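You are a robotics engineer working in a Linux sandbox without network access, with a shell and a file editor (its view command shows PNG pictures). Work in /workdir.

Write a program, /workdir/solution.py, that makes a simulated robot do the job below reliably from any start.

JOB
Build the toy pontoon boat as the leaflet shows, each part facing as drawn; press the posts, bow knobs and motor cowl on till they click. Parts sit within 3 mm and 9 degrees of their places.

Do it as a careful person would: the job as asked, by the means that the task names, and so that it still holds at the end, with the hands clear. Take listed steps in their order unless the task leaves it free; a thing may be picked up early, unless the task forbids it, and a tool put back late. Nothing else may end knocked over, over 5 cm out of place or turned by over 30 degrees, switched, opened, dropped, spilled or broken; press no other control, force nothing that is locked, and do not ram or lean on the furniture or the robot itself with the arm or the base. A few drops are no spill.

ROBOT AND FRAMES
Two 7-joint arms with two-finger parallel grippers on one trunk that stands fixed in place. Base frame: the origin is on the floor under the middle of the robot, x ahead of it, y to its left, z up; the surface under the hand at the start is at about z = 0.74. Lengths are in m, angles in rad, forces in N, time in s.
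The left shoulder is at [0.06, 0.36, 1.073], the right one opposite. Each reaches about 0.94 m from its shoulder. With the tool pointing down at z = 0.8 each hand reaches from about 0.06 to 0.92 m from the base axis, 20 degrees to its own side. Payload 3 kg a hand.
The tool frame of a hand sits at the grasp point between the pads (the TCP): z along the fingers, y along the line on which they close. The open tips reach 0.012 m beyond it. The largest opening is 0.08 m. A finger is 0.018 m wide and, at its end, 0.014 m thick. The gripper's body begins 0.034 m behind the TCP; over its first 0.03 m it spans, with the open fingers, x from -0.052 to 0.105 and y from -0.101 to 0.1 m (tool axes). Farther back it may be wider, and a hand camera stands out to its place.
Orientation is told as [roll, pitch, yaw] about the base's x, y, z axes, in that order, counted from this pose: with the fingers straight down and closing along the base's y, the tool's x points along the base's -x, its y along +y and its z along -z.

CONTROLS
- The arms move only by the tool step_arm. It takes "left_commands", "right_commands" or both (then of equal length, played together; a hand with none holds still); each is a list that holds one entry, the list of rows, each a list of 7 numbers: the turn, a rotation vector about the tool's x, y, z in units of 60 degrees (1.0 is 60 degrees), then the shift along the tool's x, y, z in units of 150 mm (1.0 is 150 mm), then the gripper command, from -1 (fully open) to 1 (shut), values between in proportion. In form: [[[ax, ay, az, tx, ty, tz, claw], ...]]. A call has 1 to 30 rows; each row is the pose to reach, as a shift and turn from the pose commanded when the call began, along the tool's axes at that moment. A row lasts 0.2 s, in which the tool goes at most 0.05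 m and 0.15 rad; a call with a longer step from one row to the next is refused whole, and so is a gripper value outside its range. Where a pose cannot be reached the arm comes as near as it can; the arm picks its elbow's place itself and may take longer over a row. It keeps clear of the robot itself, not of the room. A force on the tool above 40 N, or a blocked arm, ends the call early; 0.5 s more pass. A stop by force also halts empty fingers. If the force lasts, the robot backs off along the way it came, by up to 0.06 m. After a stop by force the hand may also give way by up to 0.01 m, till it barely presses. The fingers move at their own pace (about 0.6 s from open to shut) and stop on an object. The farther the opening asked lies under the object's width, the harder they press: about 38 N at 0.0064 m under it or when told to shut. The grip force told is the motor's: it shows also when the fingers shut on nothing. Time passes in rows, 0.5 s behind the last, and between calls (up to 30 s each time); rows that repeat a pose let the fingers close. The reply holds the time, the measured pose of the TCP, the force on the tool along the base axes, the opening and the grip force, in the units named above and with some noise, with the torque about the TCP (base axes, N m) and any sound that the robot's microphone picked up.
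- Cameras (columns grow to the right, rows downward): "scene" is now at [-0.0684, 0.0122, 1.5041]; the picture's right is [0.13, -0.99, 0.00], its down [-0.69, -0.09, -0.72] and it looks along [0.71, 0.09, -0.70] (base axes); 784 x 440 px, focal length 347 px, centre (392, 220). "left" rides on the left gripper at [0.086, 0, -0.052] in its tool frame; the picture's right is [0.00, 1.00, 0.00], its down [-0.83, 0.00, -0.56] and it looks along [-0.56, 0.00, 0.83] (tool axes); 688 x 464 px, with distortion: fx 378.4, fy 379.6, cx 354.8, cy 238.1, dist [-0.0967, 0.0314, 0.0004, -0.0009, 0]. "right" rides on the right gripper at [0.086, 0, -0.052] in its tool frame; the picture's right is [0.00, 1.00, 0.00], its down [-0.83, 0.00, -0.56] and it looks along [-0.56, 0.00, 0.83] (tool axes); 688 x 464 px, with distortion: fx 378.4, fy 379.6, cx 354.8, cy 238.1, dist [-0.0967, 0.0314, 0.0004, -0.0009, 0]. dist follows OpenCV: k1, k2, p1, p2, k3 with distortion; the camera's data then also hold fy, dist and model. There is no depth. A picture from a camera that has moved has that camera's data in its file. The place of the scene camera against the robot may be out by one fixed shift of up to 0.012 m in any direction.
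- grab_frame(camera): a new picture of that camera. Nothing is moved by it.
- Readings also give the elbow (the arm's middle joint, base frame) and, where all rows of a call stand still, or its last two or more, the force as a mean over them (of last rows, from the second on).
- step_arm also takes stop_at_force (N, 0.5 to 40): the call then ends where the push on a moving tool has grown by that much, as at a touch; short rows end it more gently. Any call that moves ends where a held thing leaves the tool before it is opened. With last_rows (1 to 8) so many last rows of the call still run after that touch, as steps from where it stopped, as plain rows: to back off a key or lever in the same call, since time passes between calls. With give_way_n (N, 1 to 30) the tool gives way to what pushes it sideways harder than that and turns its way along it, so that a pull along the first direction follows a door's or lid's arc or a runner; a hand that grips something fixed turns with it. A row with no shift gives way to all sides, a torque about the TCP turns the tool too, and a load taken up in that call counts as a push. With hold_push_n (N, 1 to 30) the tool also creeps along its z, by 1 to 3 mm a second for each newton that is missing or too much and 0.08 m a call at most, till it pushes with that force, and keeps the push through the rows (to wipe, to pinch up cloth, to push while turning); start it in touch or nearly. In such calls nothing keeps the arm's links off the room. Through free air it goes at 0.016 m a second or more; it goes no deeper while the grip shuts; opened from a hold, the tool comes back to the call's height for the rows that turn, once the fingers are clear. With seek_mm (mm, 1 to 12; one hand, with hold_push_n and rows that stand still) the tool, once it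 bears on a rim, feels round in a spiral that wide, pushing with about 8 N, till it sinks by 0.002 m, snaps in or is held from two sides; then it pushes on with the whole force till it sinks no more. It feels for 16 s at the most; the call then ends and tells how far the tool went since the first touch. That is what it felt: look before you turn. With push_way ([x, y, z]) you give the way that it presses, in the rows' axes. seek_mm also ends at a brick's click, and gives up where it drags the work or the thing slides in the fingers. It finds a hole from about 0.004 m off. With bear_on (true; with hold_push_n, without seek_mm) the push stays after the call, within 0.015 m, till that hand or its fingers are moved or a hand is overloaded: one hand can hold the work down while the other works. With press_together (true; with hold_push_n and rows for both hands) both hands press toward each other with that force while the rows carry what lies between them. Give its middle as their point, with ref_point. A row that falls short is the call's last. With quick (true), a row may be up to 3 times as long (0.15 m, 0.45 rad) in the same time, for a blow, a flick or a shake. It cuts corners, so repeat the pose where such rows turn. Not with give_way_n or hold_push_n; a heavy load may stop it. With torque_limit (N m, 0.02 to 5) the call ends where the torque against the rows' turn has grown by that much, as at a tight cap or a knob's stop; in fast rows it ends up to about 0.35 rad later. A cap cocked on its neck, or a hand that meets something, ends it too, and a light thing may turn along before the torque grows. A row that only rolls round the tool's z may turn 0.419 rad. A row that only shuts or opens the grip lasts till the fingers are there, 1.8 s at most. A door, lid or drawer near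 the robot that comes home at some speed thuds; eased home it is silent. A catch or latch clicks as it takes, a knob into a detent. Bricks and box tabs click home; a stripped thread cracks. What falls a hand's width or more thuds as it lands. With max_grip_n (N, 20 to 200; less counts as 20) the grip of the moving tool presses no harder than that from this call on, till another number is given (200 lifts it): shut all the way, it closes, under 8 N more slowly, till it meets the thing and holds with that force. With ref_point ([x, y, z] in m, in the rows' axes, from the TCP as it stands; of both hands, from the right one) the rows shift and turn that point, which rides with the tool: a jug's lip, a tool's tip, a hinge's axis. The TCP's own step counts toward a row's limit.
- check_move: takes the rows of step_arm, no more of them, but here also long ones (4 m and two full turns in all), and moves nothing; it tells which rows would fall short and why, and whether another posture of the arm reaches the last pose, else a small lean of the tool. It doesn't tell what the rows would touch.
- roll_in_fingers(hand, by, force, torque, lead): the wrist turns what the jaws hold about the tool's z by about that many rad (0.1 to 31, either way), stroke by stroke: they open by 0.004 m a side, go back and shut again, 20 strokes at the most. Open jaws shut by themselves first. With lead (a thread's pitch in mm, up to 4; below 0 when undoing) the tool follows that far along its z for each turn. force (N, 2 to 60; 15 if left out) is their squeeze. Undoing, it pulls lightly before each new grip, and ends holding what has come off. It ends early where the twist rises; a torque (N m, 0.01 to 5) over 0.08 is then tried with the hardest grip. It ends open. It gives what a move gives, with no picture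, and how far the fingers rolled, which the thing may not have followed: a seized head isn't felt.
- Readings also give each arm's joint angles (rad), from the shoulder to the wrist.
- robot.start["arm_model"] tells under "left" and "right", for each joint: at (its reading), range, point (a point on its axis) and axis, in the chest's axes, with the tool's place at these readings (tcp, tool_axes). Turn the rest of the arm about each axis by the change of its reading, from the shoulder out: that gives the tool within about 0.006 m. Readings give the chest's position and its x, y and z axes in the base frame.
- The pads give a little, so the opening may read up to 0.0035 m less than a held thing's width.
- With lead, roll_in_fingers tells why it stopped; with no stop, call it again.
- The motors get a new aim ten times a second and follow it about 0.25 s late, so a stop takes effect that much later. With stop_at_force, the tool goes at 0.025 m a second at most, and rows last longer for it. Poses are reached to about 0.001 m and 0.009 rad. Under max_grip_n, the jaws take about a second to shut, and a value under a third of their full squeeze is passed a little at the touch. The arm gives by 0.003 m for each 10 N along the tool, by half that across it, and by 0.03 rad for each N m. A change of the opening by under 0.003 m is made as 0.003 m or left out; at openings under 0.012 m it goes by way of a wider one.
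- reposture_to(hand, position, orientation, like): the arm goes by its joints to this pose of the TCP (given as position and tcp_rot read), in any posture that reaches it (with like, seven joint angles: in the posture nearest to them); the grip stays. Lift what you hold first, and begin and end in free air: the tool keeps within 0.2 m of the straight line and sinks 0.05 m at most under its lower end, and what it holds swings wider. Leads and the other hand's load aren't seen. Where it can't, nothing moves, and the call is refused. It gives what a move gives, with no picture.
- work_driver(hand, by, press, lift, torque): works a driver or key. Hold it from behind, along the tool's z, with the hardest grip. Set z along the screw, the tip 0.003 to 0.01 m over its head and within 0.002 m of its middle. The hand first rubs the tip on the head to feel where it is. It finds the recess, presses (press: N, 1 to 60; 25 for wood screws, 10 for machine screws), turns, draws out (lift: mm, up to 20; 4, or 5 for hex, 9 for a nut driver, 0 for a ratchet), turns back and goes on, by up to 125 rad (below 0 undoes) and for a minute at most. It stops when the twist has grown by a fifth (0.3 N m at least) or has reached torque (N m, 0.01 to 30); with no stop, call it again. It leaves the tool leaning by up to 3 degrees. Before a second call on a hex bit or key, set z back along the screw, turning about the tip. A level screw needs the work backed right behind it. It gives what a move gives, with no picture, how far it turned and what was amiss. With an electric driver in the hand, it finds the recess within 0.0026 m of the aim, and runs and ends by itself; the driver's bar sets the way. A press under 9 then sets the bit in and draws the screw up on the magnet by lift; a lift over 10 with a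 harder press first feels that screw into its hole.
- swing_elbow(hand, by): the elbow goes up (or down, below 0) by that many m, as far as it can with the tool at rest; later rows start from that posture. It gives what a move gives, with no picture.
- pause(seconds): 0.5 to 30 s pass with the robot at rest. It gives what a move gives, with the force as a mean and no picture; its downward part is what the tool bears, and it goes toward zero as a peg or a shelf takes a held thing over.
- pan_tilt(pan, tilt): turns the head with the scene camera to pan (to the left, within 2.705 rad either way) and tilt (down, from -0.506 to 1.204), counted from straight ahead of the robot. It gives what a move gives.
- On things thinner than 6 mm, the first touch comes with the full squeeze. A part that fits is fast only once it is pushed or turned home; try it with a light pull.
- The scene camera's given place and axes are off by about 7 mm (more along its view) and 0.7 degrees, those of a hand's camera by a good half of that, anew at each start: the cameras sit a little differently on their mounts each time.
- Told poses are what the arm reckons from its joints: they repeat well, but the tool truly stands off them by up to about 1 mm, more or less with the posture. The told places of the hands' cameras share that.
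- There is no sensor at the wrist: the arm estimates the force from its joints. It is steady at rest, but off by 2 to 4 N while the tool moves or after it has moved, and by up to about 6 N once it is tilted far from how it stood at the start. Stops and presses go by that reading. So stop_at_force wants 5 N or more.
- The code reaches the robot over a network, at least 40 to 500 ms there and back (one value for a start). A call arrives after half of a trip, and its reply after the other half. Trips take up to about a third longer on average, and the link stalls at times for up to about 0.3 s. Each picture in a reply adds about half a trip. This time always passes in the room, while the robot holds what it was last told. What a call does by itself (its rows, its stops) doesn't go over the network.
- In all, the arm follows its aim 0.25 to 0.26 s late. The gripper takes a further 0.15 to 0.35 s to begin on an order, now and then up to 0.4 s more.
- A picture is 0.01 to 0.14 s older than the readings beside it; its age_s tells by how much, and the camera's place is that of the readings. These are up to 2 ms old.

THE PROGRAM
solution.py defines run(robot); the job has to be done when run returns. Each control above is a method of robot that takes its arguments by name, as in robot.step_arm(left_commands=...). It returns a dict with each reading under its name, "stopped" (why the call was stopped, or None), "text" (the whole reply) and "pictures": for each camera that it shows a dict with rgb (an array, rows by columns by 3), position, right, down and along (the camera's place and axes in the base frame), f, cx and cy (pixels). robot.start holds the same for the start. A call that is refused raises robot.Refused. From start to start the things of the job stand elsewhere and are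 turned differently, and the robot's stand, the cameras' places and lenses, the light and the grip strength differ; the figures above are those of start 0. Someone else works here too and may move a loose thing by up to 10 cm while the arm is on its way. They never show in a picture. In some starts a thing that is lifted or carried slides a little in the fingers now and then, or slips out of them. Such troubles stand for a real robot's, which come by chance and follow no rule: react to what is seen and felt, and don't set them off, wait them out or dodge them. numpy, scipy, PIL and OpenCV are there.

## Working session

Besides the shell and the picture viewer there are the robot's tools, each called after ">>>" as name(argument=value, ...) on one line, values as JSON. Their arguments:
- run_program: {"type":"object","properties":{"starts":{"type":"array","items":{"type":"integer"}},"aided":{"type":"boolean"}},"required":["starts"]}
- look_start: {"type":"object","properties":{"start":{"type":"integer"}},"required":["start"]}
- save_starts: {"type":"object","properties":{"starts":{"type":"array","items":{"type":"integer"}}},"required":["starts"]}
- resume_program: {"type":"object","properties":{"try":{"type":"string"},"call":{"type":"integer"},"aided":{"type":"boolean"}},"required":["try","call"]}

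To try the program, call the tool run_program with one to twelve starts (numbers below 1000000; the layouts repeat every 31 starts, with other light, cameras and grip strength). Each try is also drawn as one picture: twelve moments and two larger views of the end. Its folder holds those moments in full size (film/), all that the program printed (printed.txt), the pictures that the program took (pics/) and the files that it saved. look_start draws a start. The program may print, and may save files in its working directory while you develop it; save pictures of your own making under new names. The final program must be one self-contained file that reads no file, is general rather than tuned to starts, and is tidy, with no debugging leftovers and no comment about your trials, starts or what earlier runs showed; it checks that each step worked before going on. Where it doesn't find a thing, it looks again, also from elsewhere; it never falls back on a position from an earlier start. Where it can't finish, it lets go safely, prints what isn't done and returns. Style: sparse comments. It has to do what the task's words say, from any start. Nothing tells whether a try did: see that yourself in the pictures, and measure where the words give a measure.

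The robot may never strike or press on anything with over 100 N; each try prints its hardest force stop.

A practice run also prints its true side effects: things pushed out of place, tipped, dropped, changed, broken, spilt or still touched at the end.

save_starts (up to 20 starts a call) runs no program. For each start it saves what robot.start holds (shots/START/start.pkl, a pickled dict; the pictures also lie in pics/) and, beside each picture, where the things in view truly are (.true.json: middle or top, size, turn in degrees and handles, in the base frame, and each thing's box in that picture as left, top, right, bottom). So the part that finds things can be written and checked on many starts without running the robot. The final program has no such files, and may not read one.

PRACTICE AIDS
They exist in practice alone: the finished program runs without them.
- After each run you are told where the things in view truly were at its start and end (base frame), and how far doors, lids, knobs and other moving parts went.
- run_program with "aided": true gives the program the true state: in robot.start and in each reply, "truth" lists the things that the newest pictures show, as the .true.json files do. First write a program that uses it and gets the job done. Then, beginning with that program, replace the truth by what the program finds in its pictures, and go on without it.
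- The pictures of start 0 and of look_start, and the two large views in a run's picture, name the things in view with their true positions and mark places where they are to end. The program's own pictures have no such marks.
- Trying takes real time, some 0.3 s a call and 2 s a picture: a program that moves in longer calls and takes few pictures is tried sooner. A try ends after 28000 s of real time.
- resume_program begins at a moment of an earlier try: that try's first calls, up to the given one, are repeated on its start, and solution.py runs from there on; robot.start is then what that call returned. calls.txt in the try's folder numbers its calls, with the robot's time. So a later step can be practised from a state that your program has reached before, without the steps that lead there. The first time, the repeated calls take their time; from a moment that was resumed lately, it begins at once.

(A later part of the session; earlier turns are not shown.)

```bash
cd /workdir; cat dev/base.py; cat dev/measure.py; cat dev/col.py; cat tmp/mk.py; ls dev runs shots
```

```text
import numpy as np, cv2, pickle
from scipy.spatial.transform import Rotation as Rot
R0=np.diag([-1.,1.,-1.])
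def rpy2R(r): return Rot.from_euler('xyz',r).as_matrix()@R0
def R2rpy(R): return Rot.from_matrix(R@R0).as_euler('xyz')
class Bot:
    def __init__(s,robot):
        s.r=robot; s.last=robot.start; s.n=0
        s.p={h:np.array(robot.start[h+'_position']) for h in('left','right')}
        s.R={h:rpy2R(robot.start[h+'_tcp_rot']) for h in('left','right')}
        s.g={h:1-2*min(robot.start[h+'_width'],0.08)/0.08 for h in('left','right')}
    def meas(s,h): return np.array(s.last[h+'_position']),rpy2R(s.last[h+'_tcp_rot'])
    def move(s,h,p=None,R=None,w=None,step=0.04,hold=1,**kw):
        p=s.p[h] if p is None else np.array(p,float); R=s.R[h] if R is None else R
        if w is not None: s.g[h]=1-2*w/0.08
        while True:
            d=s.R[h].T@(p-s.p[h]); rv=Rot.from_matrix(s.R[h].T@R).as_rotvec()
            n=max(1,int(np.ceil(max(np.linalg.norm(d)/step,np.linalg.norm(rv)/0.14))))
            m=min(n,30-hold)
            rows=[list(rv*i/n/np.radians(60))+list(d*i/n/0.15)+[s.g[h]] for i in list(range(1,m+1))+[m]*hold]
            rows=[[float(x) for x in r] for r in rows]
            s.last=s.r.step_arm(**{h+'_commands':[rows]},**kw)
            if s.last['stopped']:
                print('stopped',s.last['stopped']); s.p[h],s.R[h]=s.meas(h); return s.last
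            s.p[h]=s.p[h]+s.R[h]@d*m/n; s.R[h]=s.R[h]@Rot.from_rotvec(rv*m/n).as_matrix()
            if np.linalg.norm(s.meas(h)[0]-s.p[h])>0.004:
                print('short',s.meas(h)[0]-s.p[h]); s.p[h],s.R[h]=s.meas(h); return s.last
            if m==n: return s.last
    def snap(s,h,name,grab=False):
        if grab or h not in s.last.get('pictures',{}):
            r=s.r.grab_frame(camera=h); pic=r['pictures'][h]
        else: pic=s.last['pictures'][h]
        pickle.dump(dict(pic=pic,pose=s.meas(h) if h!='scene' else None,truth=s.last.get('truth')),open(name+'.pkl','wb'))
        return pic
CAM=np.array([0.086,0,-0.052]); CA=np.array([-0.5615,0,0.8275]); CD=np.array([-0.8275,0,-0.5615]); CR=np.array([0,1.,0])
def campose(target,along,dist,down):
    along=np.array(along,float); along/=np.linalg.norm(along)
    down=np.array(down,float); down-=along*(down@along); down/=np.linalg.norm(down)
    right=np.cross(down,along)
    R=np.column_stack([right,down,along])@np.column_stack([CR,CD,CA]).T
    R=Rot.from_matrix(R).as_matrix()
    return np.array(target)-along*dist-R@CAM,R
def lean(az,tilt,yaw):
    # tool turned by yaw, then leaned by tilt so that the fingers point toward azimuth az
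    return Rot.from_rotvec(-tilt*np.array([-np.sin(az),np.cos(az),0])).as_matrix()@rpy2R([0,0,yaw])
SH={'left':np.array([0.06,0.36,1.073]),'right':np.array([0.06,-0.36,1.073])}
def margin(h,p,R):
    z=R[:,2]; q=p-0.207*z-SH[h]; a=q@z; r=np.linalg.norm(q-a*z)
    return 0.719-np.hypot(a,r-0.088)
def Kof(c): return np.array([[c['f'],0,c['cx']],[0,c.get('fy',c['f']),c['cy']],[0,0,1.]])
def rays(c,uv):
    n=cv2.undistortPointsIter(np.array(uv,float).reshape(-1,1,2),Kof(c),np.array(c.get('dist',np.zeros(5))),None,None,(3,30,1e-9)).reshape(-1,2)
    return c['along']+n[:,:1]*c['right']+n[:,1:]*c['down']
def onz(c,uv,z):
    r=rays(c,uv); return c['position']+r*((z-c['position'][2])/r[:,2])[:,None]
import pickle,sys,glob,json
exec(open('/workdir/src/10_geom.py').read()); exec(open('/workdir/dev/pmodels.py').read())
np.set_printoptions(precision=3,suppress=True,linewidth=200)
class V:
    def __init__(s,f):
        p=pickle.load(open(f,'rb'))['pic']; s.name=f.split('/')[-1][:-4]
        s.K=np.array([[p['f'],0,p['cx']],[0,p['fy'],p['cy']],[0,0,1.]])
        m=cv2.initUndistortRectifyMap(s.K,p['dist'],None,s.K,(688,464),cv2.CV_32FC1)
        s.im=cv2.remap(p['rgb'].astype(np.float32),*m,cv2.INTER_CUBIC)
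        s.told=np.eye(4); s.told[:3,:3]=Rotation.from_matrix(np.column_stack([p['right'],p['down'],p['along']])).as_matrix(); s.told[:3,3]=p['position']
def proj(v,C): return C[:,:2]/C[:,2:]*np.diag(v.K)[:2]+v.K[:2,2]
def scene_cast(v,cam,objs,uv):
    r=np.column_stack([(uv-v.K[:2,2])/np.diag(v.K)[:2],np.ones(len(uv))])
    D=np.full(len(uv),np.inf); col=np.tile(np.array(RGB['table'],float),(len(uv),1))
    for so,T in objs:
        M=inverse(T)@cam; d,w,n=cast(so,M[:3,3],r@M[:3,:3].T); k=d<D; D[k]=d[k]
        col[k]=np.array([RGB[x.paint] for x in so])[w[k]]*(0.7+0.3*(n[k]@T[2,:3]))[:,None]
    return D,col
def terms(v,cam,so,T,objs,reach):
    M=inverse(cam)@T; eye=inverse(M)[:3,3]; out=[]; off=0
    for s in so:
        front=s.planes[:,:3]@eye+s.planes[:,3]>0; a,b=front[s.sides].T; n=s.planes[s.sides,:3]
        use=(a!=b)|(a&b&(np.abs((n[:,0]-n[:,1])@T[2,:3])>0.8))
        for e in s.edges[use]:
            C=apply(M,s.corners[e])
            if C[:,2].min()<0.03: continue
            u=proj(v,C); L=np.linalg.norm(u[1]-u[0]); 
            if L<0.6: continue
            k=max(1,int(L/3)); t=unit(u[1]-u[0])
            out+=[(off+e[0],off+e[1],(i+.5)/k,-t[1],t[0],min(1,L/3)) for i in range(k)]
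        off+=len(s.corners)
    if not out: return None
    o=np.array(out); Vx=np.vstack([s.corners for s in so]); i0,i1=o[:,:2].astype(int).T; t=o[:,2:3]
    C=apply(M,Vx[i0]*(1-t)+Vx[i1]*t); uv=proj(v,C); n=o[:,3:5]
    ok=(uv[:,0]>12)&(uv[:,0]<676)&(uv[:,1]>12)&(uv[:,1]<452)&~((uv[:,1]>335)&((uv[:,0]<250)|(uv[:,0]>460)))
    ok&=scene_cast(v,cam,objs,uv)[0]>C[:,2]-0.0004
    c=scene_cast(v,cam,objs,uv+1.5*n)[1]-scene_cast(v,cam,objs,uv-1.5*n)[1]; ok&=np.linalg.norm(c,axis=1)>20
    if ok.sum()<5: return None
    o,uv,n,c=o[ok],uv[ok],n[ok],unit(c[ok]); s=np.arange(-reach-1.5,reach+1.6,.5); tg=n[:,::-1]*[1,-1]
    pr=sum(cv2.remap(v.im,(uv[:,None]+s[:,None]*n[:,None]+k*tg[:,None]).astype(np.float32),None,cv2.INTER_LINEAR) for k in(-.7,0,.7))/3
    pr=(pr*c[:,None]).sum(2); m=pr[:,4:]-pr[:,:-4]; s=s[2:-2]
    pk=(m[:,1:-1]>=m[:,:-2])&(m[:,1:-1]>m[:,2:]); sc=np.where(pk,m[:,1:-1]*np.exp(-.5*(s[1:-1]/reach)**2),0); j=sc.argmax(1)+1; r=np.arange(len(j))
    d=s[j]+.25*(m[r,j-1]-m[r,j+1])/np.minimum(m[r,j-1]-2*m[r,j]+m[r,j+1],-1e-6); w=np.clip(sc.max(1)/30,0,1)*np.sqrt(o[:,5]); k=sc.max(1)>6
    return dict(i0=o[k,0].astype(int),i1=o[k,1].astype(int),t=o[k,2:3],n=n[k],q=(uv+d[:,None]*n)[k],w=w[k],uv=uv,good=k)
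def run(views,things,free,reaches,p,cam0=np.zeros(6),pervw=0.0):
    # things: name->(model,pose,view names or None)
    names=list(things); nv=len(views); x=np.concatenate([cam0,[0,0],np.zeros(3*len(names)),np.zeros(3*nv),[p[k] for k in free]]); o1=8+3*len(names); o2=o1+3*nv
    sig=np.concatenate([[.005]*3,[.01]*3,[.002,1],np.tile([.02,.02,.3],len(names)),[pervw+1e-6]*(3*nv),[3]*len(free)]); x0=x.copy(); x0[:6]=0
    def unpack(x):
        C=pose(x[:3],x[3:6]); q=dict(p); q.update(zip(free,x[o2:]))
        return [shifted(v.told,x[o1+3*i:o1+3*i+3])@C for i,v in enumerate(views)],{n:turned(shifted(things[n][1],[*x[8+3*i:10+3*i],x[6]]),Z*x[10+3*i]) for i,n in enumerate(names)},q
    for reach in reaches:
        cams,Ts,q=unpack(x); so={n:MODELS[things[n][0]](q) for n in names}; obs=[]
        for i,v in enumerate(views):
            vis=[n for n in names if things[n][2] is None or v.name in things[n][2]]; objs=[(so[n],Ts[n]) for n in vis]
            for n in vis:
                t=terms(v,cams[i],so[n],Ts[n],objs,reach)
                if t: obs.append((i,n,t))
        VX={n:np.vstack([s.corners for s in so[n]]) for n in names}; dV={n:[] for n in names}; xs=x[o2:].copy()
        for k in free:
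            q2=dict(q); q2[k]+=.01
            for n in names: dV[n].append((np.vstack([s.corners for s in MODELS[things[n][0]](q2)])-VX[n])/.01)
        def res(x):
            cams,Ts,q=unpack(x); W={n:VX[n]+(np.tensordot(x[o2:]-xs,np.array(dV[n]),1) if free else 0) for n in names}
            return np.concatenate([((proj(views[i],apply(inverse(cams[i])@Ts[n],W[n][t['i0']]*(1-t['t'])+W[n][t['i1']]*t['t']))-t['q'])*t['n']).sum(1) for i,n,t in obs])
        w0=np.concatenate([t['w'] for _,_,t in obs]); r=res(x)
        J=np.column_stack([(res(x+np.eye(len(x))[k]*sig[k]*1e-4)-r)/1e-4 for k in range(len(x))])
        for it in range(5):
            w=w0**2/(1+(r/(reach/4))**2)/0.5**2/4
            x=x+sig*np.linalg.solve((J.T*w)@J+np.eye(len(x)),-(J.T*w)@r-(x-x0)/sig); r=res(x)
        print(reach,len(r),'med',np.median(np.abs(r)).round(3),x[:3]*1e3,x[3:6]/DEG,'dz',(x[6]*1e3).round(2),flush=True)
    cams,Ts,q=unpack(x)
    if pervw: print('view shifts',x[o1:o2].reshape(-1,3).std(0)*1e3,np.abs(x[o1:o2]).max()*1e3)
    for n in names: things[n]=(things[n][0],Ts[n],things[n][2])
    return x[:6],q,obs,cams
def draw(views,obs,i,sc=3):
    im=cv2.resize(np.clip(views[i].im,0,255).astype(np.uint8),None,fx=sc,fy=sc,interpolation=cv2.INTER_CUBIC)[:,:,::-1].copy()
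    for j,n,t in obs:
        if j==i:
            for u,g in zip(t['uv'],t['good']): cv2.circle(im,tuple(int(a) for a in np.round((u+.5)*sc-.5)),1,(255,0,255) if g else (0,0,0),-1)
    return im
import pickle,glob,json
exec(open('/workdir/dev/measure.py').read()); old=dict(RGB)
exec(open('/workdir/src/20_models.py').read()); RGB['wood']=RGB['plank']; RGB['paper']=RGB['white']
KN={'boat hull':HULL,'middle plank':MIDDLE_PLANK,'red edged plank':RED_PLANK,'green edged plank':GREEN_PLANK,'toy bench':BENCH,'helm console':CONSOLE,'helm chair':CHAIR,'toy table':TABLE,'toy cooler':COOLER,'toy outboard':OUTBOARD,'boat canopy':CANOPY,'motor cowl':COWL,'red bow knob':RED_KNOB,'green bow knob':GREEN_KNOB}
for k in KN.values(): MODELS[k.name]=(lambda k:lambda p:k.solids)(k)
out=[]
import io,contextlib
for s in sorted(int(x.split('/')[1]) for x in glob.glob('shots/*')):
    st=pickle.load(open(f'shots/{s}/start.pkl','rb')); tr=json.load(open(f'shots/{s}/pics/000_scene.true.json'))['things']
    for h in('left','right'):
        pickle.dump(dict(pic=st['pictures'][h]),open('tmp/v.pkl','wb')); v=V('tmp/v.pkl')
        objs=[(KN[t['name']].solids,pose([*t['centre'][:2],.74],Z*t['yaw']*DEG)) for t in tr]
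        x=np.zeros(6); sig=np.array([.005]*3+[.01]*3)
        for reach in(12,9,6,4,2):
            cam=v.told@pose(x[:3],x[3:]); obs=[]
            for so,T in objs:
                t=terms(v,cam,so,T,objs,reach)
                if t: Vx=apply(T,np.vstack([a.corners for a in so])); obs.append((Vx[t['i0']]*(1-t['t'])+Vx[t['i1']]*t['t'],t['q'],t['n'],t['w']))
            P,q,n,w0=map(np.concatenate,zip(*obs)); res=lambda x:((proj(v,apply(inverse(v.told@pose(x[:3],x[3:])),P))-q)*n).sum(1)
            r=res(x); J=np.column_stack([(res(x+np.eye(6)[k]*sig[k]*1e-4)-r)/1e-4 for k in range(6)])
            for it in range(5):
                w=w0**2/(1+(r/(reach/4))**2); x=x+sig*np.linalg.solve((J.T*w)@J+np.eye(6),-(J.T*w)@r-x/sig); r=res(x)
        cam=v.told@pose(x[:3],x[3:]); uv=np.dstack(np.meshgrid(np.arange(688.),np.arange(464.))).reshape(-1,2)
        ray=np.column_stack([(uv-v.K[:2,2])/np.diag(v.K)[:2],np.ones(len(uv))]); D=np.full(len(uv),np.inf); names=list(RGB); lab=np.zeros(len(uv),int); up=np.ones(len(uv))
        for so,T in objs:
            M=inverse(T)@cam; d,w,nn=cast(so,M[:3,3],ray@M[:3,:3].T); k=d<D; D[k]=d[k]; lab[k]=np.array([names.index(a.paint) for a in so])[w[k]]; up[k]=nn[k,2]
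        W=ray@cam[:3,:3].T; G=cam[:3,3]+W*((.74-cam[2,3])/W[:,2])[:,None]
        bad=(G[:,0]<.54)|(G[:,0]>.92)|(G[:,1]<-.42)|(G[:,1]>.76)|((G[:,1]<.2)&(G[:,1]>-.1)&(G[:,0]<.76)); lab[bad&(lab==0)]=99
        lab[(uv[:,1]>325)&((uv[:,0]<260)|(uv[:,0]>450))]=99; lab=lab.reshape(464,688).astype(np.uint8)
        inner=(cv2.erode(lab,np.ones((3,3)))==cv2.dilate(lab,np.ones((3,3)))); im=cv2.GaussianBlur(v.im,(0,0),.7)
        out.append((s,h,{nm:np.column_stack([im[inner&(lab==i)],up.reshape(464,688)[inner&(lab==i)]])[::(20 if i==0 else 1)] for i,nm in enumerate(names)}))
        print(s,h,np.median(np.abs(r)).round(2),x[:3]*1e3,x[3:]/DEG,np.median(out[-1][2]['table'],0)[:3],flush=True)
pickle.dump(out,open('tmp/col.pkl','wb'))
import sys,pickle,cv2,numpy as np
# mk.py cols scale files...
cols=int(sys.argv[1]); sc=float(sys.argv[2]); ims=[]
for f in sys.argv[3:]:
    im=pickle.load(open(f,'rb'))['pic']['rgb'][::-1,::-1,::-1] if f.endswith('pkl') else cv2.imread(f)[::-1,::-1]
    im=cv2.resize(im,None,fx=sc,fy=sc,interpolation=cv2.INTER_CUBIC if sc>=1 else cv2.INTER_AREA)
    cv2.putText(im,f.split('/')[-1][:-4],(5,im.shape[0]-8),0,0.6,(0,255,255),2); ims.append(im)
while len(ims)%cols: ims.append(ims[0]*0)
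cv2.imwrite('tmp/m.png',np.vstack([np.hstack(ims[i:i+cols]) for i in range(0,len(ims),cols)]))
dev:
base.py
col.py
ex1.py
ex2.py
ex3.py
ex4.py
ex5.py
ex6.py
m1.py
m2.py
m3.py
measure.py
pmodels.py

runs:
002_start1
003_start0
005_start0
006_start4
007_start7
008_start4
009_start6

shots:
0
1
10
11
2
3
31
32
33
34
35
4
40
5
6
62
7
71
8
9
```

View /workdir/start0/pics/000_scene.png

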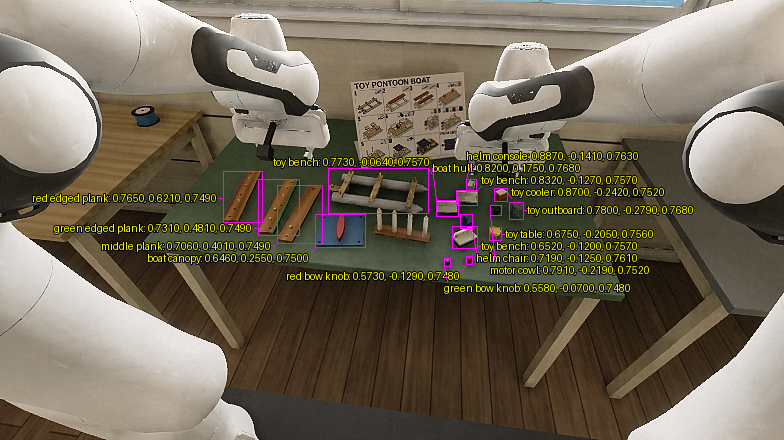

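```bash
cd /workdir; python3 - <<'E'
import cv2,numpy as np,pickle
ims=[]
for s in (0,3,6,9):
    st=pickle.load(open(f'shots/{s}/start.pkl','rb'))
    ims.append(np.hstack([st['pictures'][h]['rgb'][::-1,::-1,::-1] for h in('left','right')]))
cv2.imwrite('tmp/m.png',np.vstack(ims))
print(st['pictures']['left'].keys()); print([k for k in st])
E
cat dev/pmodels.py | head -20
```

```text
dict_keys(['position', 'right', 'down', 'along', 'f', 'cx', 'cy', 'fy', 'dist', 'model', 'age_s', 'rgb'])
['stopped', 'text', 'time', 'left_position', 'left_tcp_rot', 'left_ft_force', 'left_wrist_torque', 'left_width', 'left_grasp_force', 'left_joint angles', 'left_elbow', 'right_position', 'right_tcp_rot', 'right_ft_force', 'right_wrist_torque', 'right_width', 'right_grasp_force', 'right_joint angles', 'right_elbow', 'chest position', 'chest axes', 'head pan, tilt', 'pictures', 'arm_model']
# parametric models for measuring
RGB=dict(table=(110,135,110),white=(225,222,208),plank=(205,150,85),pale=(222,198,135),silver=(190,195,192),grey=(105,108,110),black=(30,30,30),
 blue=(75,130,185),navy=(35,75,125),red=(215,70,62),green=(60,170,85),yellow=(235,205,50),orange=(200,105,35),sky=(135,180,200),hole=(30,25,20))
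def pin(x,y,z0,z1,r=3,ch=1.2,cr=.8,paint='pale'): return lathe([(r,z0),(r,z1-ch),(r-cr,z1)],paint,(x,y),sides=16)
def stud(x,y,z0,z1,s=3.5): return box((x-s,x+s),(y-s,y+s),(z0,z1),'pale')
def hole(x,y,z,r): return lathe([(r,z-.02),(r,z+.02)],'hole',(x,y),sides=16)
P0=dict(L=130,W=24.5,T=8,H=18,hr=3.7,hx=114,hm=-8,hy=8.5,pr=3,ss=3.5,tx=62,cx=-84,ew=4.5,b1=81,b2=39,b3=-40,b4=-82,by=0,chx=-82,cox=-36,sy=0,ch=1.2,cr=.8,
 Rhy=58,bz0=30,bz1=38,bw=9,bl=70,pz=56,pz2=46,poy=50,poz=17,por=17,pox0=-148,pox1=120,pox2=145,pox3=163,por2=12,por3=2,poc=2,pocr=2,
 brx0=-174,brx1=-105,bry=12,brz0=8,brz1=14,brs=-161,brh=24,bkx=-123,Hx=114,Hm=-8,
 cX=66,cY=70,cT=6,chx_=53,chy=58,chr=3.7,kL=56,kW=12.5,kH=21,kt=1,
 rL=85,rW=17,rT=8,rs=45,sr=6,s0=8,s1=78,s2=88,spr=3)
def plank(p,kind):
    g=p.__getitem__; L,W,T,H=g('L'),g('W'),g('T'),g('H'); pn=lambda x,y:pin(x,y,T,H,g('pr'),g('ch'),g('cr'))
    if kind=='mid': return [box((-L,L),(-W,W),(0,T),'plank'),hole(g('hx'),0,T,g('hr')),hole(-g('hx'),0,T,g('hr')),pn(g('tx'),0),stud(g('cx'),0,T,H,g('ss'))]
    s=1 if kind=='red' else -1
    o=[box((-L,L),(-s*W,s*(W-g('ew'))),(0,T),'plank'),box((-L,L),(s*(W-g('ew')),s*W),(0,T),kind)]+[hole(x,s*g('hy'),T,g('hr')) for x in(g('hx'),g('hm'),-g('hx'))]+[pn(g(k),s*g('by')) for k in('b1','b2')]
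    return o+([pn(g(k),g('by')) for k in('b3','b4')] if s>0 else [stud(g(k),-g('sy'),T,H,g('ss')) for k in('chx','cox')])
def hull(p):
    g=p.__getitem__; o=[]
    for s in(1,-1): o.append(lathe([(g('por')-g('pocr'),g('pox0')),(g('por'),g('pox0')+g('poc')),(g('por'),g('pox1')),(g('por2'),g('pox2')),(g('por3'),g('pox3'))],'silver',(s*g('poy'),g('poz')),axis=0))
```

View /workdir/tmp/m.png

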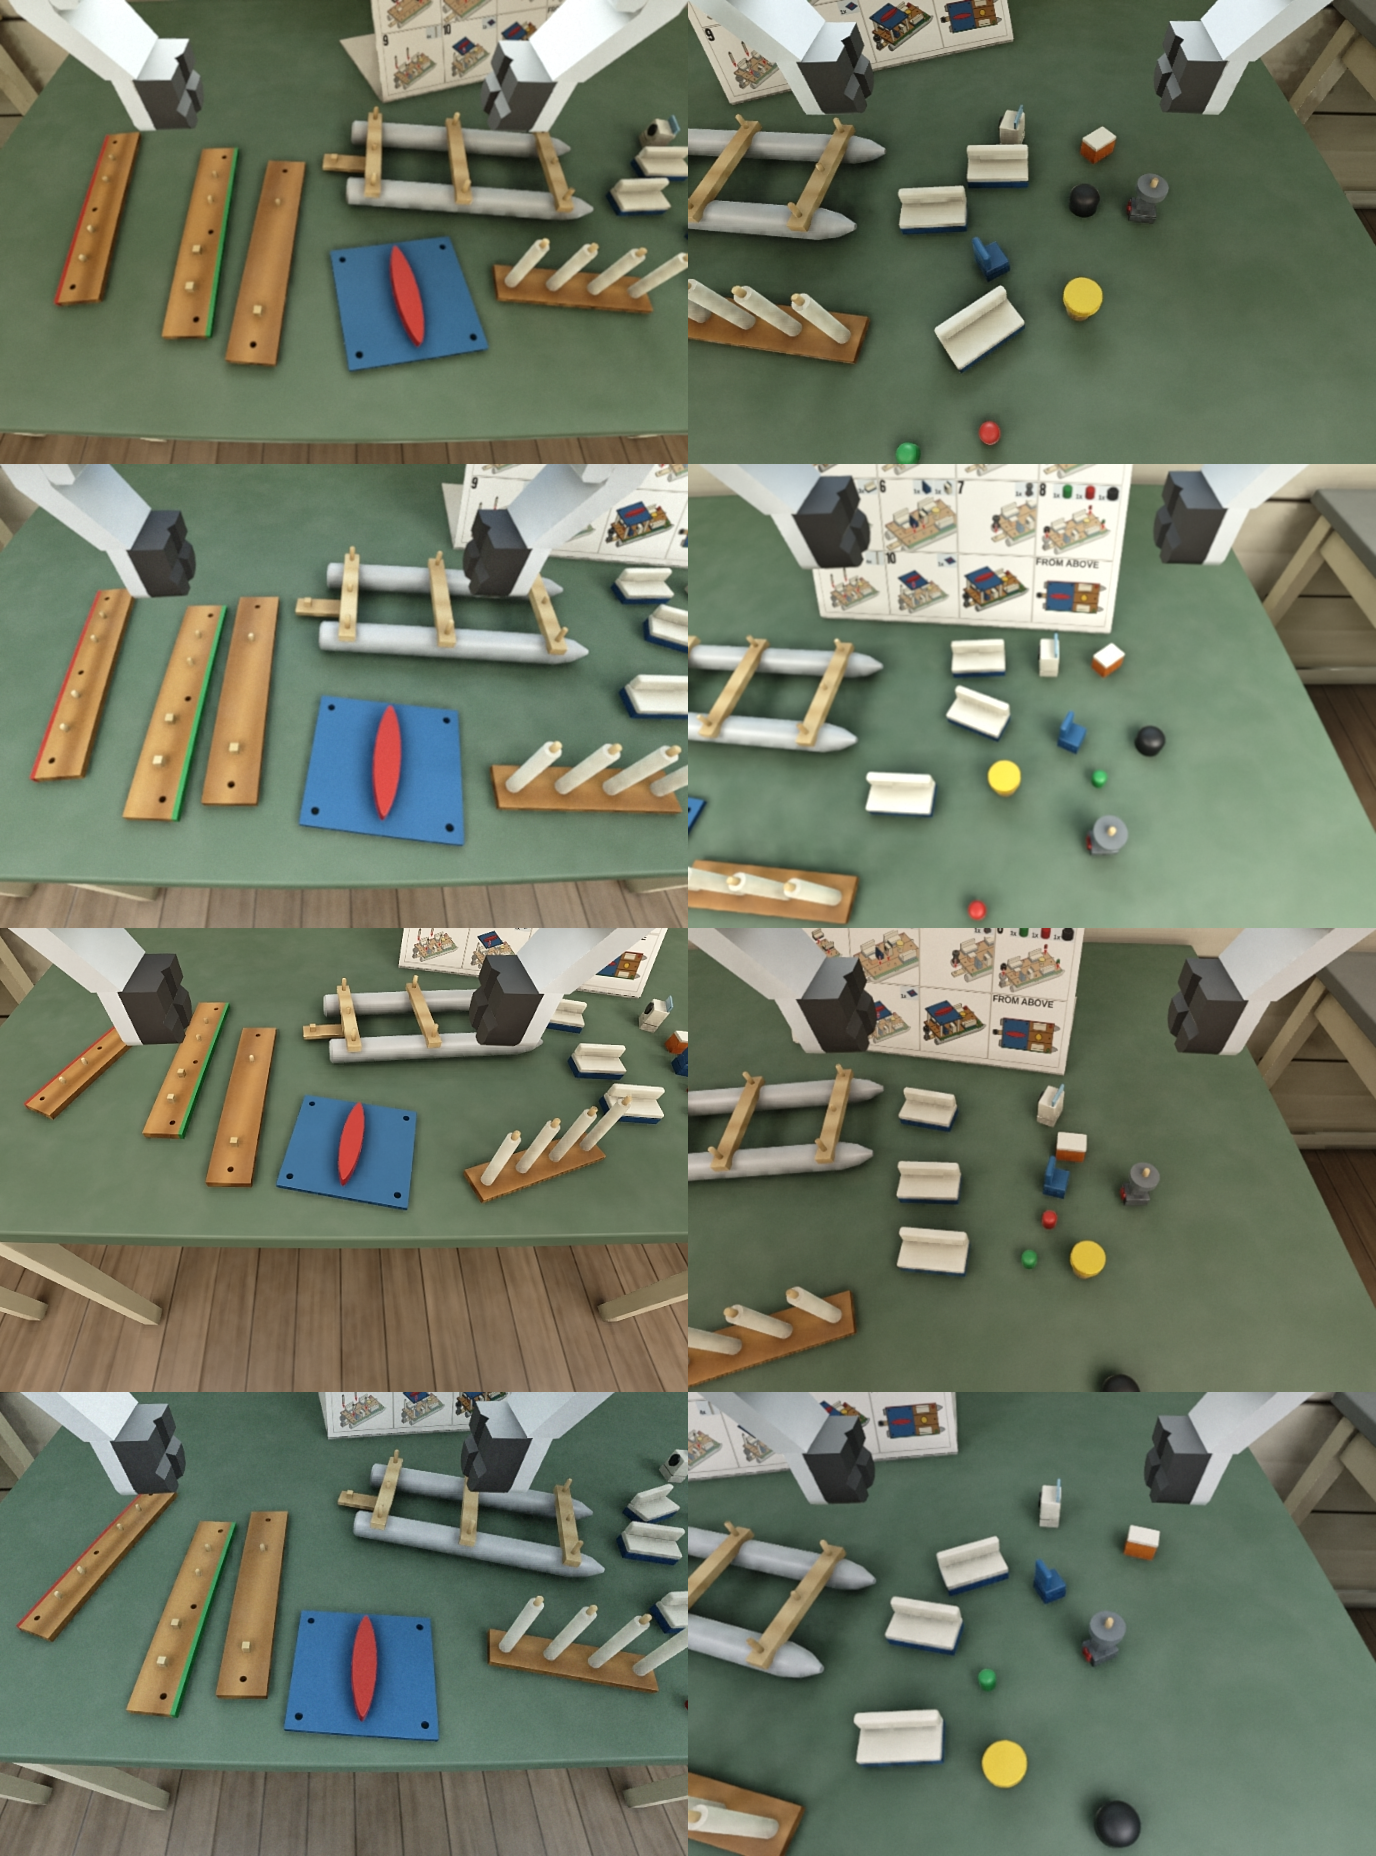

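```bash
cd /workdir; cat > dev/col2.py <<'E'
import pickle,numpy as np
np.set_printoptions(precision=2,suppress=True,linewidth=200)
D=pickle.load(open('tmp/col.pkl','rb'))
names=list(D[0][2])
def feat(c,t):
    l=np.log((c+12)/(t+12)); return np.column_stack([l.mean(1),l[:,0]-l[:,1],l[:,2]-l[:,1]])
for nm in names:
  for lab,sel in (('top',lambda a:a[:,3]>.7),('side',lambda a:a[:,3]<.3)):
    med=[];sp=[];n=0
    for s,h,d in D:
        t=np.median(d['table'],0)[:3]; a=d[nm]; a=a[sel(a)]
        if len(a)<15: continue
        f=feat(a[:,:3],t); med.append(np.median(f,0)); sp.append(1.48*np.median(np.abs(f-med[-1]),0)); n+=len(a)
    if len(med)>2: print(f'{nm:7s}{lab:5s}',len(med),n,'mean',np.median(med,0),'between',1.48*np.median(np.abs(med-np.median(med,0)),0),'range',np.min(med,0),np.max(med,0),'within',np.median(sp,0))
print(np.array([np.median(d['table'],0)[:3] for s,h,d in D]).round().astype(int).tolist())
E
python3 dev/col2.py
```

```text
table  top   40 150251 mean [-0.  0.  0.] between [0. 0. 0.] range [-0.   -0.01 -0.  ] [0.   0.01 0.01] within [0.1  0.02 0.02]
white  top   34 122588 mean [0.59 0.17 0.1 ] between [0.08 0.02 0.01] range [0.19 0.13 0.05] [0.72 0.21 0.13] within [0.08 0.01 0.02]
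white  side  35 39921 mean [0.39 0.19 0.06] between [0.1  0.01 0.02] range [-0.03  0.13 -0.02] [0.55 0.22 0.09] within [0.09 0.01 0.01]
pale   top   39 83105 mean [ 0.29  0.26 -0.1 ] between [0.06 0.03 0.01] range [ 0.16  0.15 -0.13] [0.41 0.31 0.03] within [0.16 0.04 0.06]
pale   side  40 37304 mean [ 0.17  0.28 -0.11] between [0.1  0.03 0.03] range [-0.15  0.16 -0.19] [0.45 0.32 0.01] within [0.23 0.05 0.08]
silver top   40 109891 mean [0.47 0.15 0.16] between [0.08 0.01 0.02] range [0.24 0.11 0.08] [0.6  0.17 0.19] within [0.07 0.01 0.01]
silver side  40 53512 mean [0.08 0.14 0.14] between [0.11 0.01 0.02] range [-0.41  0.09  0.04] [0.23 0.16 0.17] within [0.2  0.01 0.02]
grey   top   19 10342 mean [0.15 0.11 0.17] between [0.04 0.01 0.02] range [0.08 0.1  0.1 ] [0.29 0.12 0.2 ] within [0.07 0.01 0.01]
grey   side  20 7081 mean [-0.31  0.1   0.15] between [0.1  0.01 0.02] range [-0.88  0.03  0.06] [-0.2   0.11  0.18] within [0.17 0.01 0.02]
black  top   20 10349 mean [-0.55  0.12  0.16] between [0.04 0.02 0.02] range [-0.71  0.07  0.11] [-0.36  0.15  0.18] within [0.19 0.03 0.02]
black  side  20 2965 mean [-1.24  0.06  0.07] between [0.23 0.03 0.05] range [-1.62  0.03 -0.01] [-0.84  0.11  0.15] within [0.12 0.04 0.04]
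blue   top   27 306072 mean [-0.01 -0.32  0.47] between [0.07 0.04 0.03] range [-0.34 -0.39  0.15] [ 0.12 -0.07  0.51] within [0.05 0.03 0.01]
blue   side  27 4427 mean [-0.37 -0.27  0.4 ] between [0.24 0.09 0.09] range [-0.99 -0.48 -0.02] [-0.06  0.    0.51] within [0.1  0.03 0.02]
navy   top   22 6941 mean [-0.15 -0.28  0.46] between [0.08 0.08 0.04] range [-0.4  -0.37  0.25] [ 0.13 -0.06  0.51] within [0.11 0.04 0.02]
navy   side  38 26433 mean [-0.88 -0.3   0.46] between [0.21 0.04 0.06] range [-1.22 -0.38  0.35] [-0.57 -0.13  0.53] within [0.22 0.1  0.08]
red    top   39 39966 mean [-0.11  1.05  0.08] between [0.07 0.08 0.02] range [-0.3   0.58  0.04] [0.12 1.16 0.16] within [0.06 0.07 0.02]
red    side  36 4186 mean [-0.65  1.14  0.12] between [0.22 0.13 0.2 ] range [-1.21  0.56 -0.05] [-0.22  1.28  0.32] within [0.14 0.13 0.06]
green  top   39 14291 mean [-0.03 -0.51 -0.3 ] between [0.03 0.06 0.02] range [-0.18 -0.63 -0.33] [ 0.16 -0.26 -0.15] within [0.09 0.09 0.03]
green  side  37 10805 mean [-0.75 -0.72 -0.46] between [0.25 0.07 0.07] range [-1.18 -0.82 -0.58] [-0.35 -0.42 -0.24] within [0.18 0.11 0.07]
yellow top   21 15556 mean [ 0.35  0.26 -0.67] between [0.06 0.06 0.08] range [ 0.24  0.14 -0.77] [ 0.51  0.33 -0.11] within [0.01 0.   0.03]
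yellow side  20 1433 mean [-0.01  0.32 -0.86] between [0.16 0.02 0.06] range [-0.43  0.28 -0.98] [ 0.15  0.37 -0.67] within [0.11 0.02 0.12]
orange side  18 3997 mean [-0.45  0.76 -0.68] between [0.15 0.04 0.06] range [-0.93  0.66 -0.78] [-0.18  0.83 -0.46] within [0.1  0.04 0.09]
sky    top   8 177 mean [ 0.44 -0.    0.22] between [0.06 0.02 0.02] range [ 0.37 -0.03  0.15] [0.51 0.04 0.24] within [0.03 0.02 0.01]
sky    side  8 199 mean [ 0.32 -0.01  0.21] between [0.04 0.02 0.03] range [ 0.1  -0.03  0.11] [0.5  0.04 0.23] within [0.06 0.02 0.01]
hole   top   21 2290 mean [-1.16 -0.22  0.31] between [0.12 0.12 0.11] range [-1.58 -0.47 -0.21] [-0.1   0.48  0.52] within [0.26 0.44 0.35]
wood   top   28 340453 mean [ 0.13  0.4  -0.27] between [0.04 0.07 0.01] range [-0.51  0.27 -0.34] [ 0.17  0.45 -0.09] within [0.1  0.03 0.04]
wood   side  36 21719 mean [-0.5   0.38 -0.34] between [0.21 0.08 0.05] range [-0.79  0.3  -0.43] [-0.1   0.52 -0.24] within [0.16 0.04 0.08]
[[91, 106, 78], [82, 97, 74], [122, 141, 111], [110, 127, 104], [140, 148, 116], [108, 132, 113], [111, 135, 114], [122, 145, 120], [100, 129, 110], [87, 106, 85], [78, 95, 75], [81, 102, 79], [107, 123, 96], [92, 103, 79], [126, 152, 123], [113, 138, 114], [125, 148, 118], [93, 112, 90], [87, 114, 98], [95, 116, 100], [113, 131, 105], [102, 117, 93], [149, 184, 171], [168, 197, 182], [135, 157, 139], [117, 139, 124], [100, 115, 87], [97, 119, 94], [114, 145, 126], [101, 121, 97], [149, 166, 142], [143, 154, 127], [112, 137, 115], [114, 133, 108], [89, 103, 81], [83, 100, 77], [96, 119, 94], [112, 136, 114], [147, 171, 157], [140, 165, 147]]
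```

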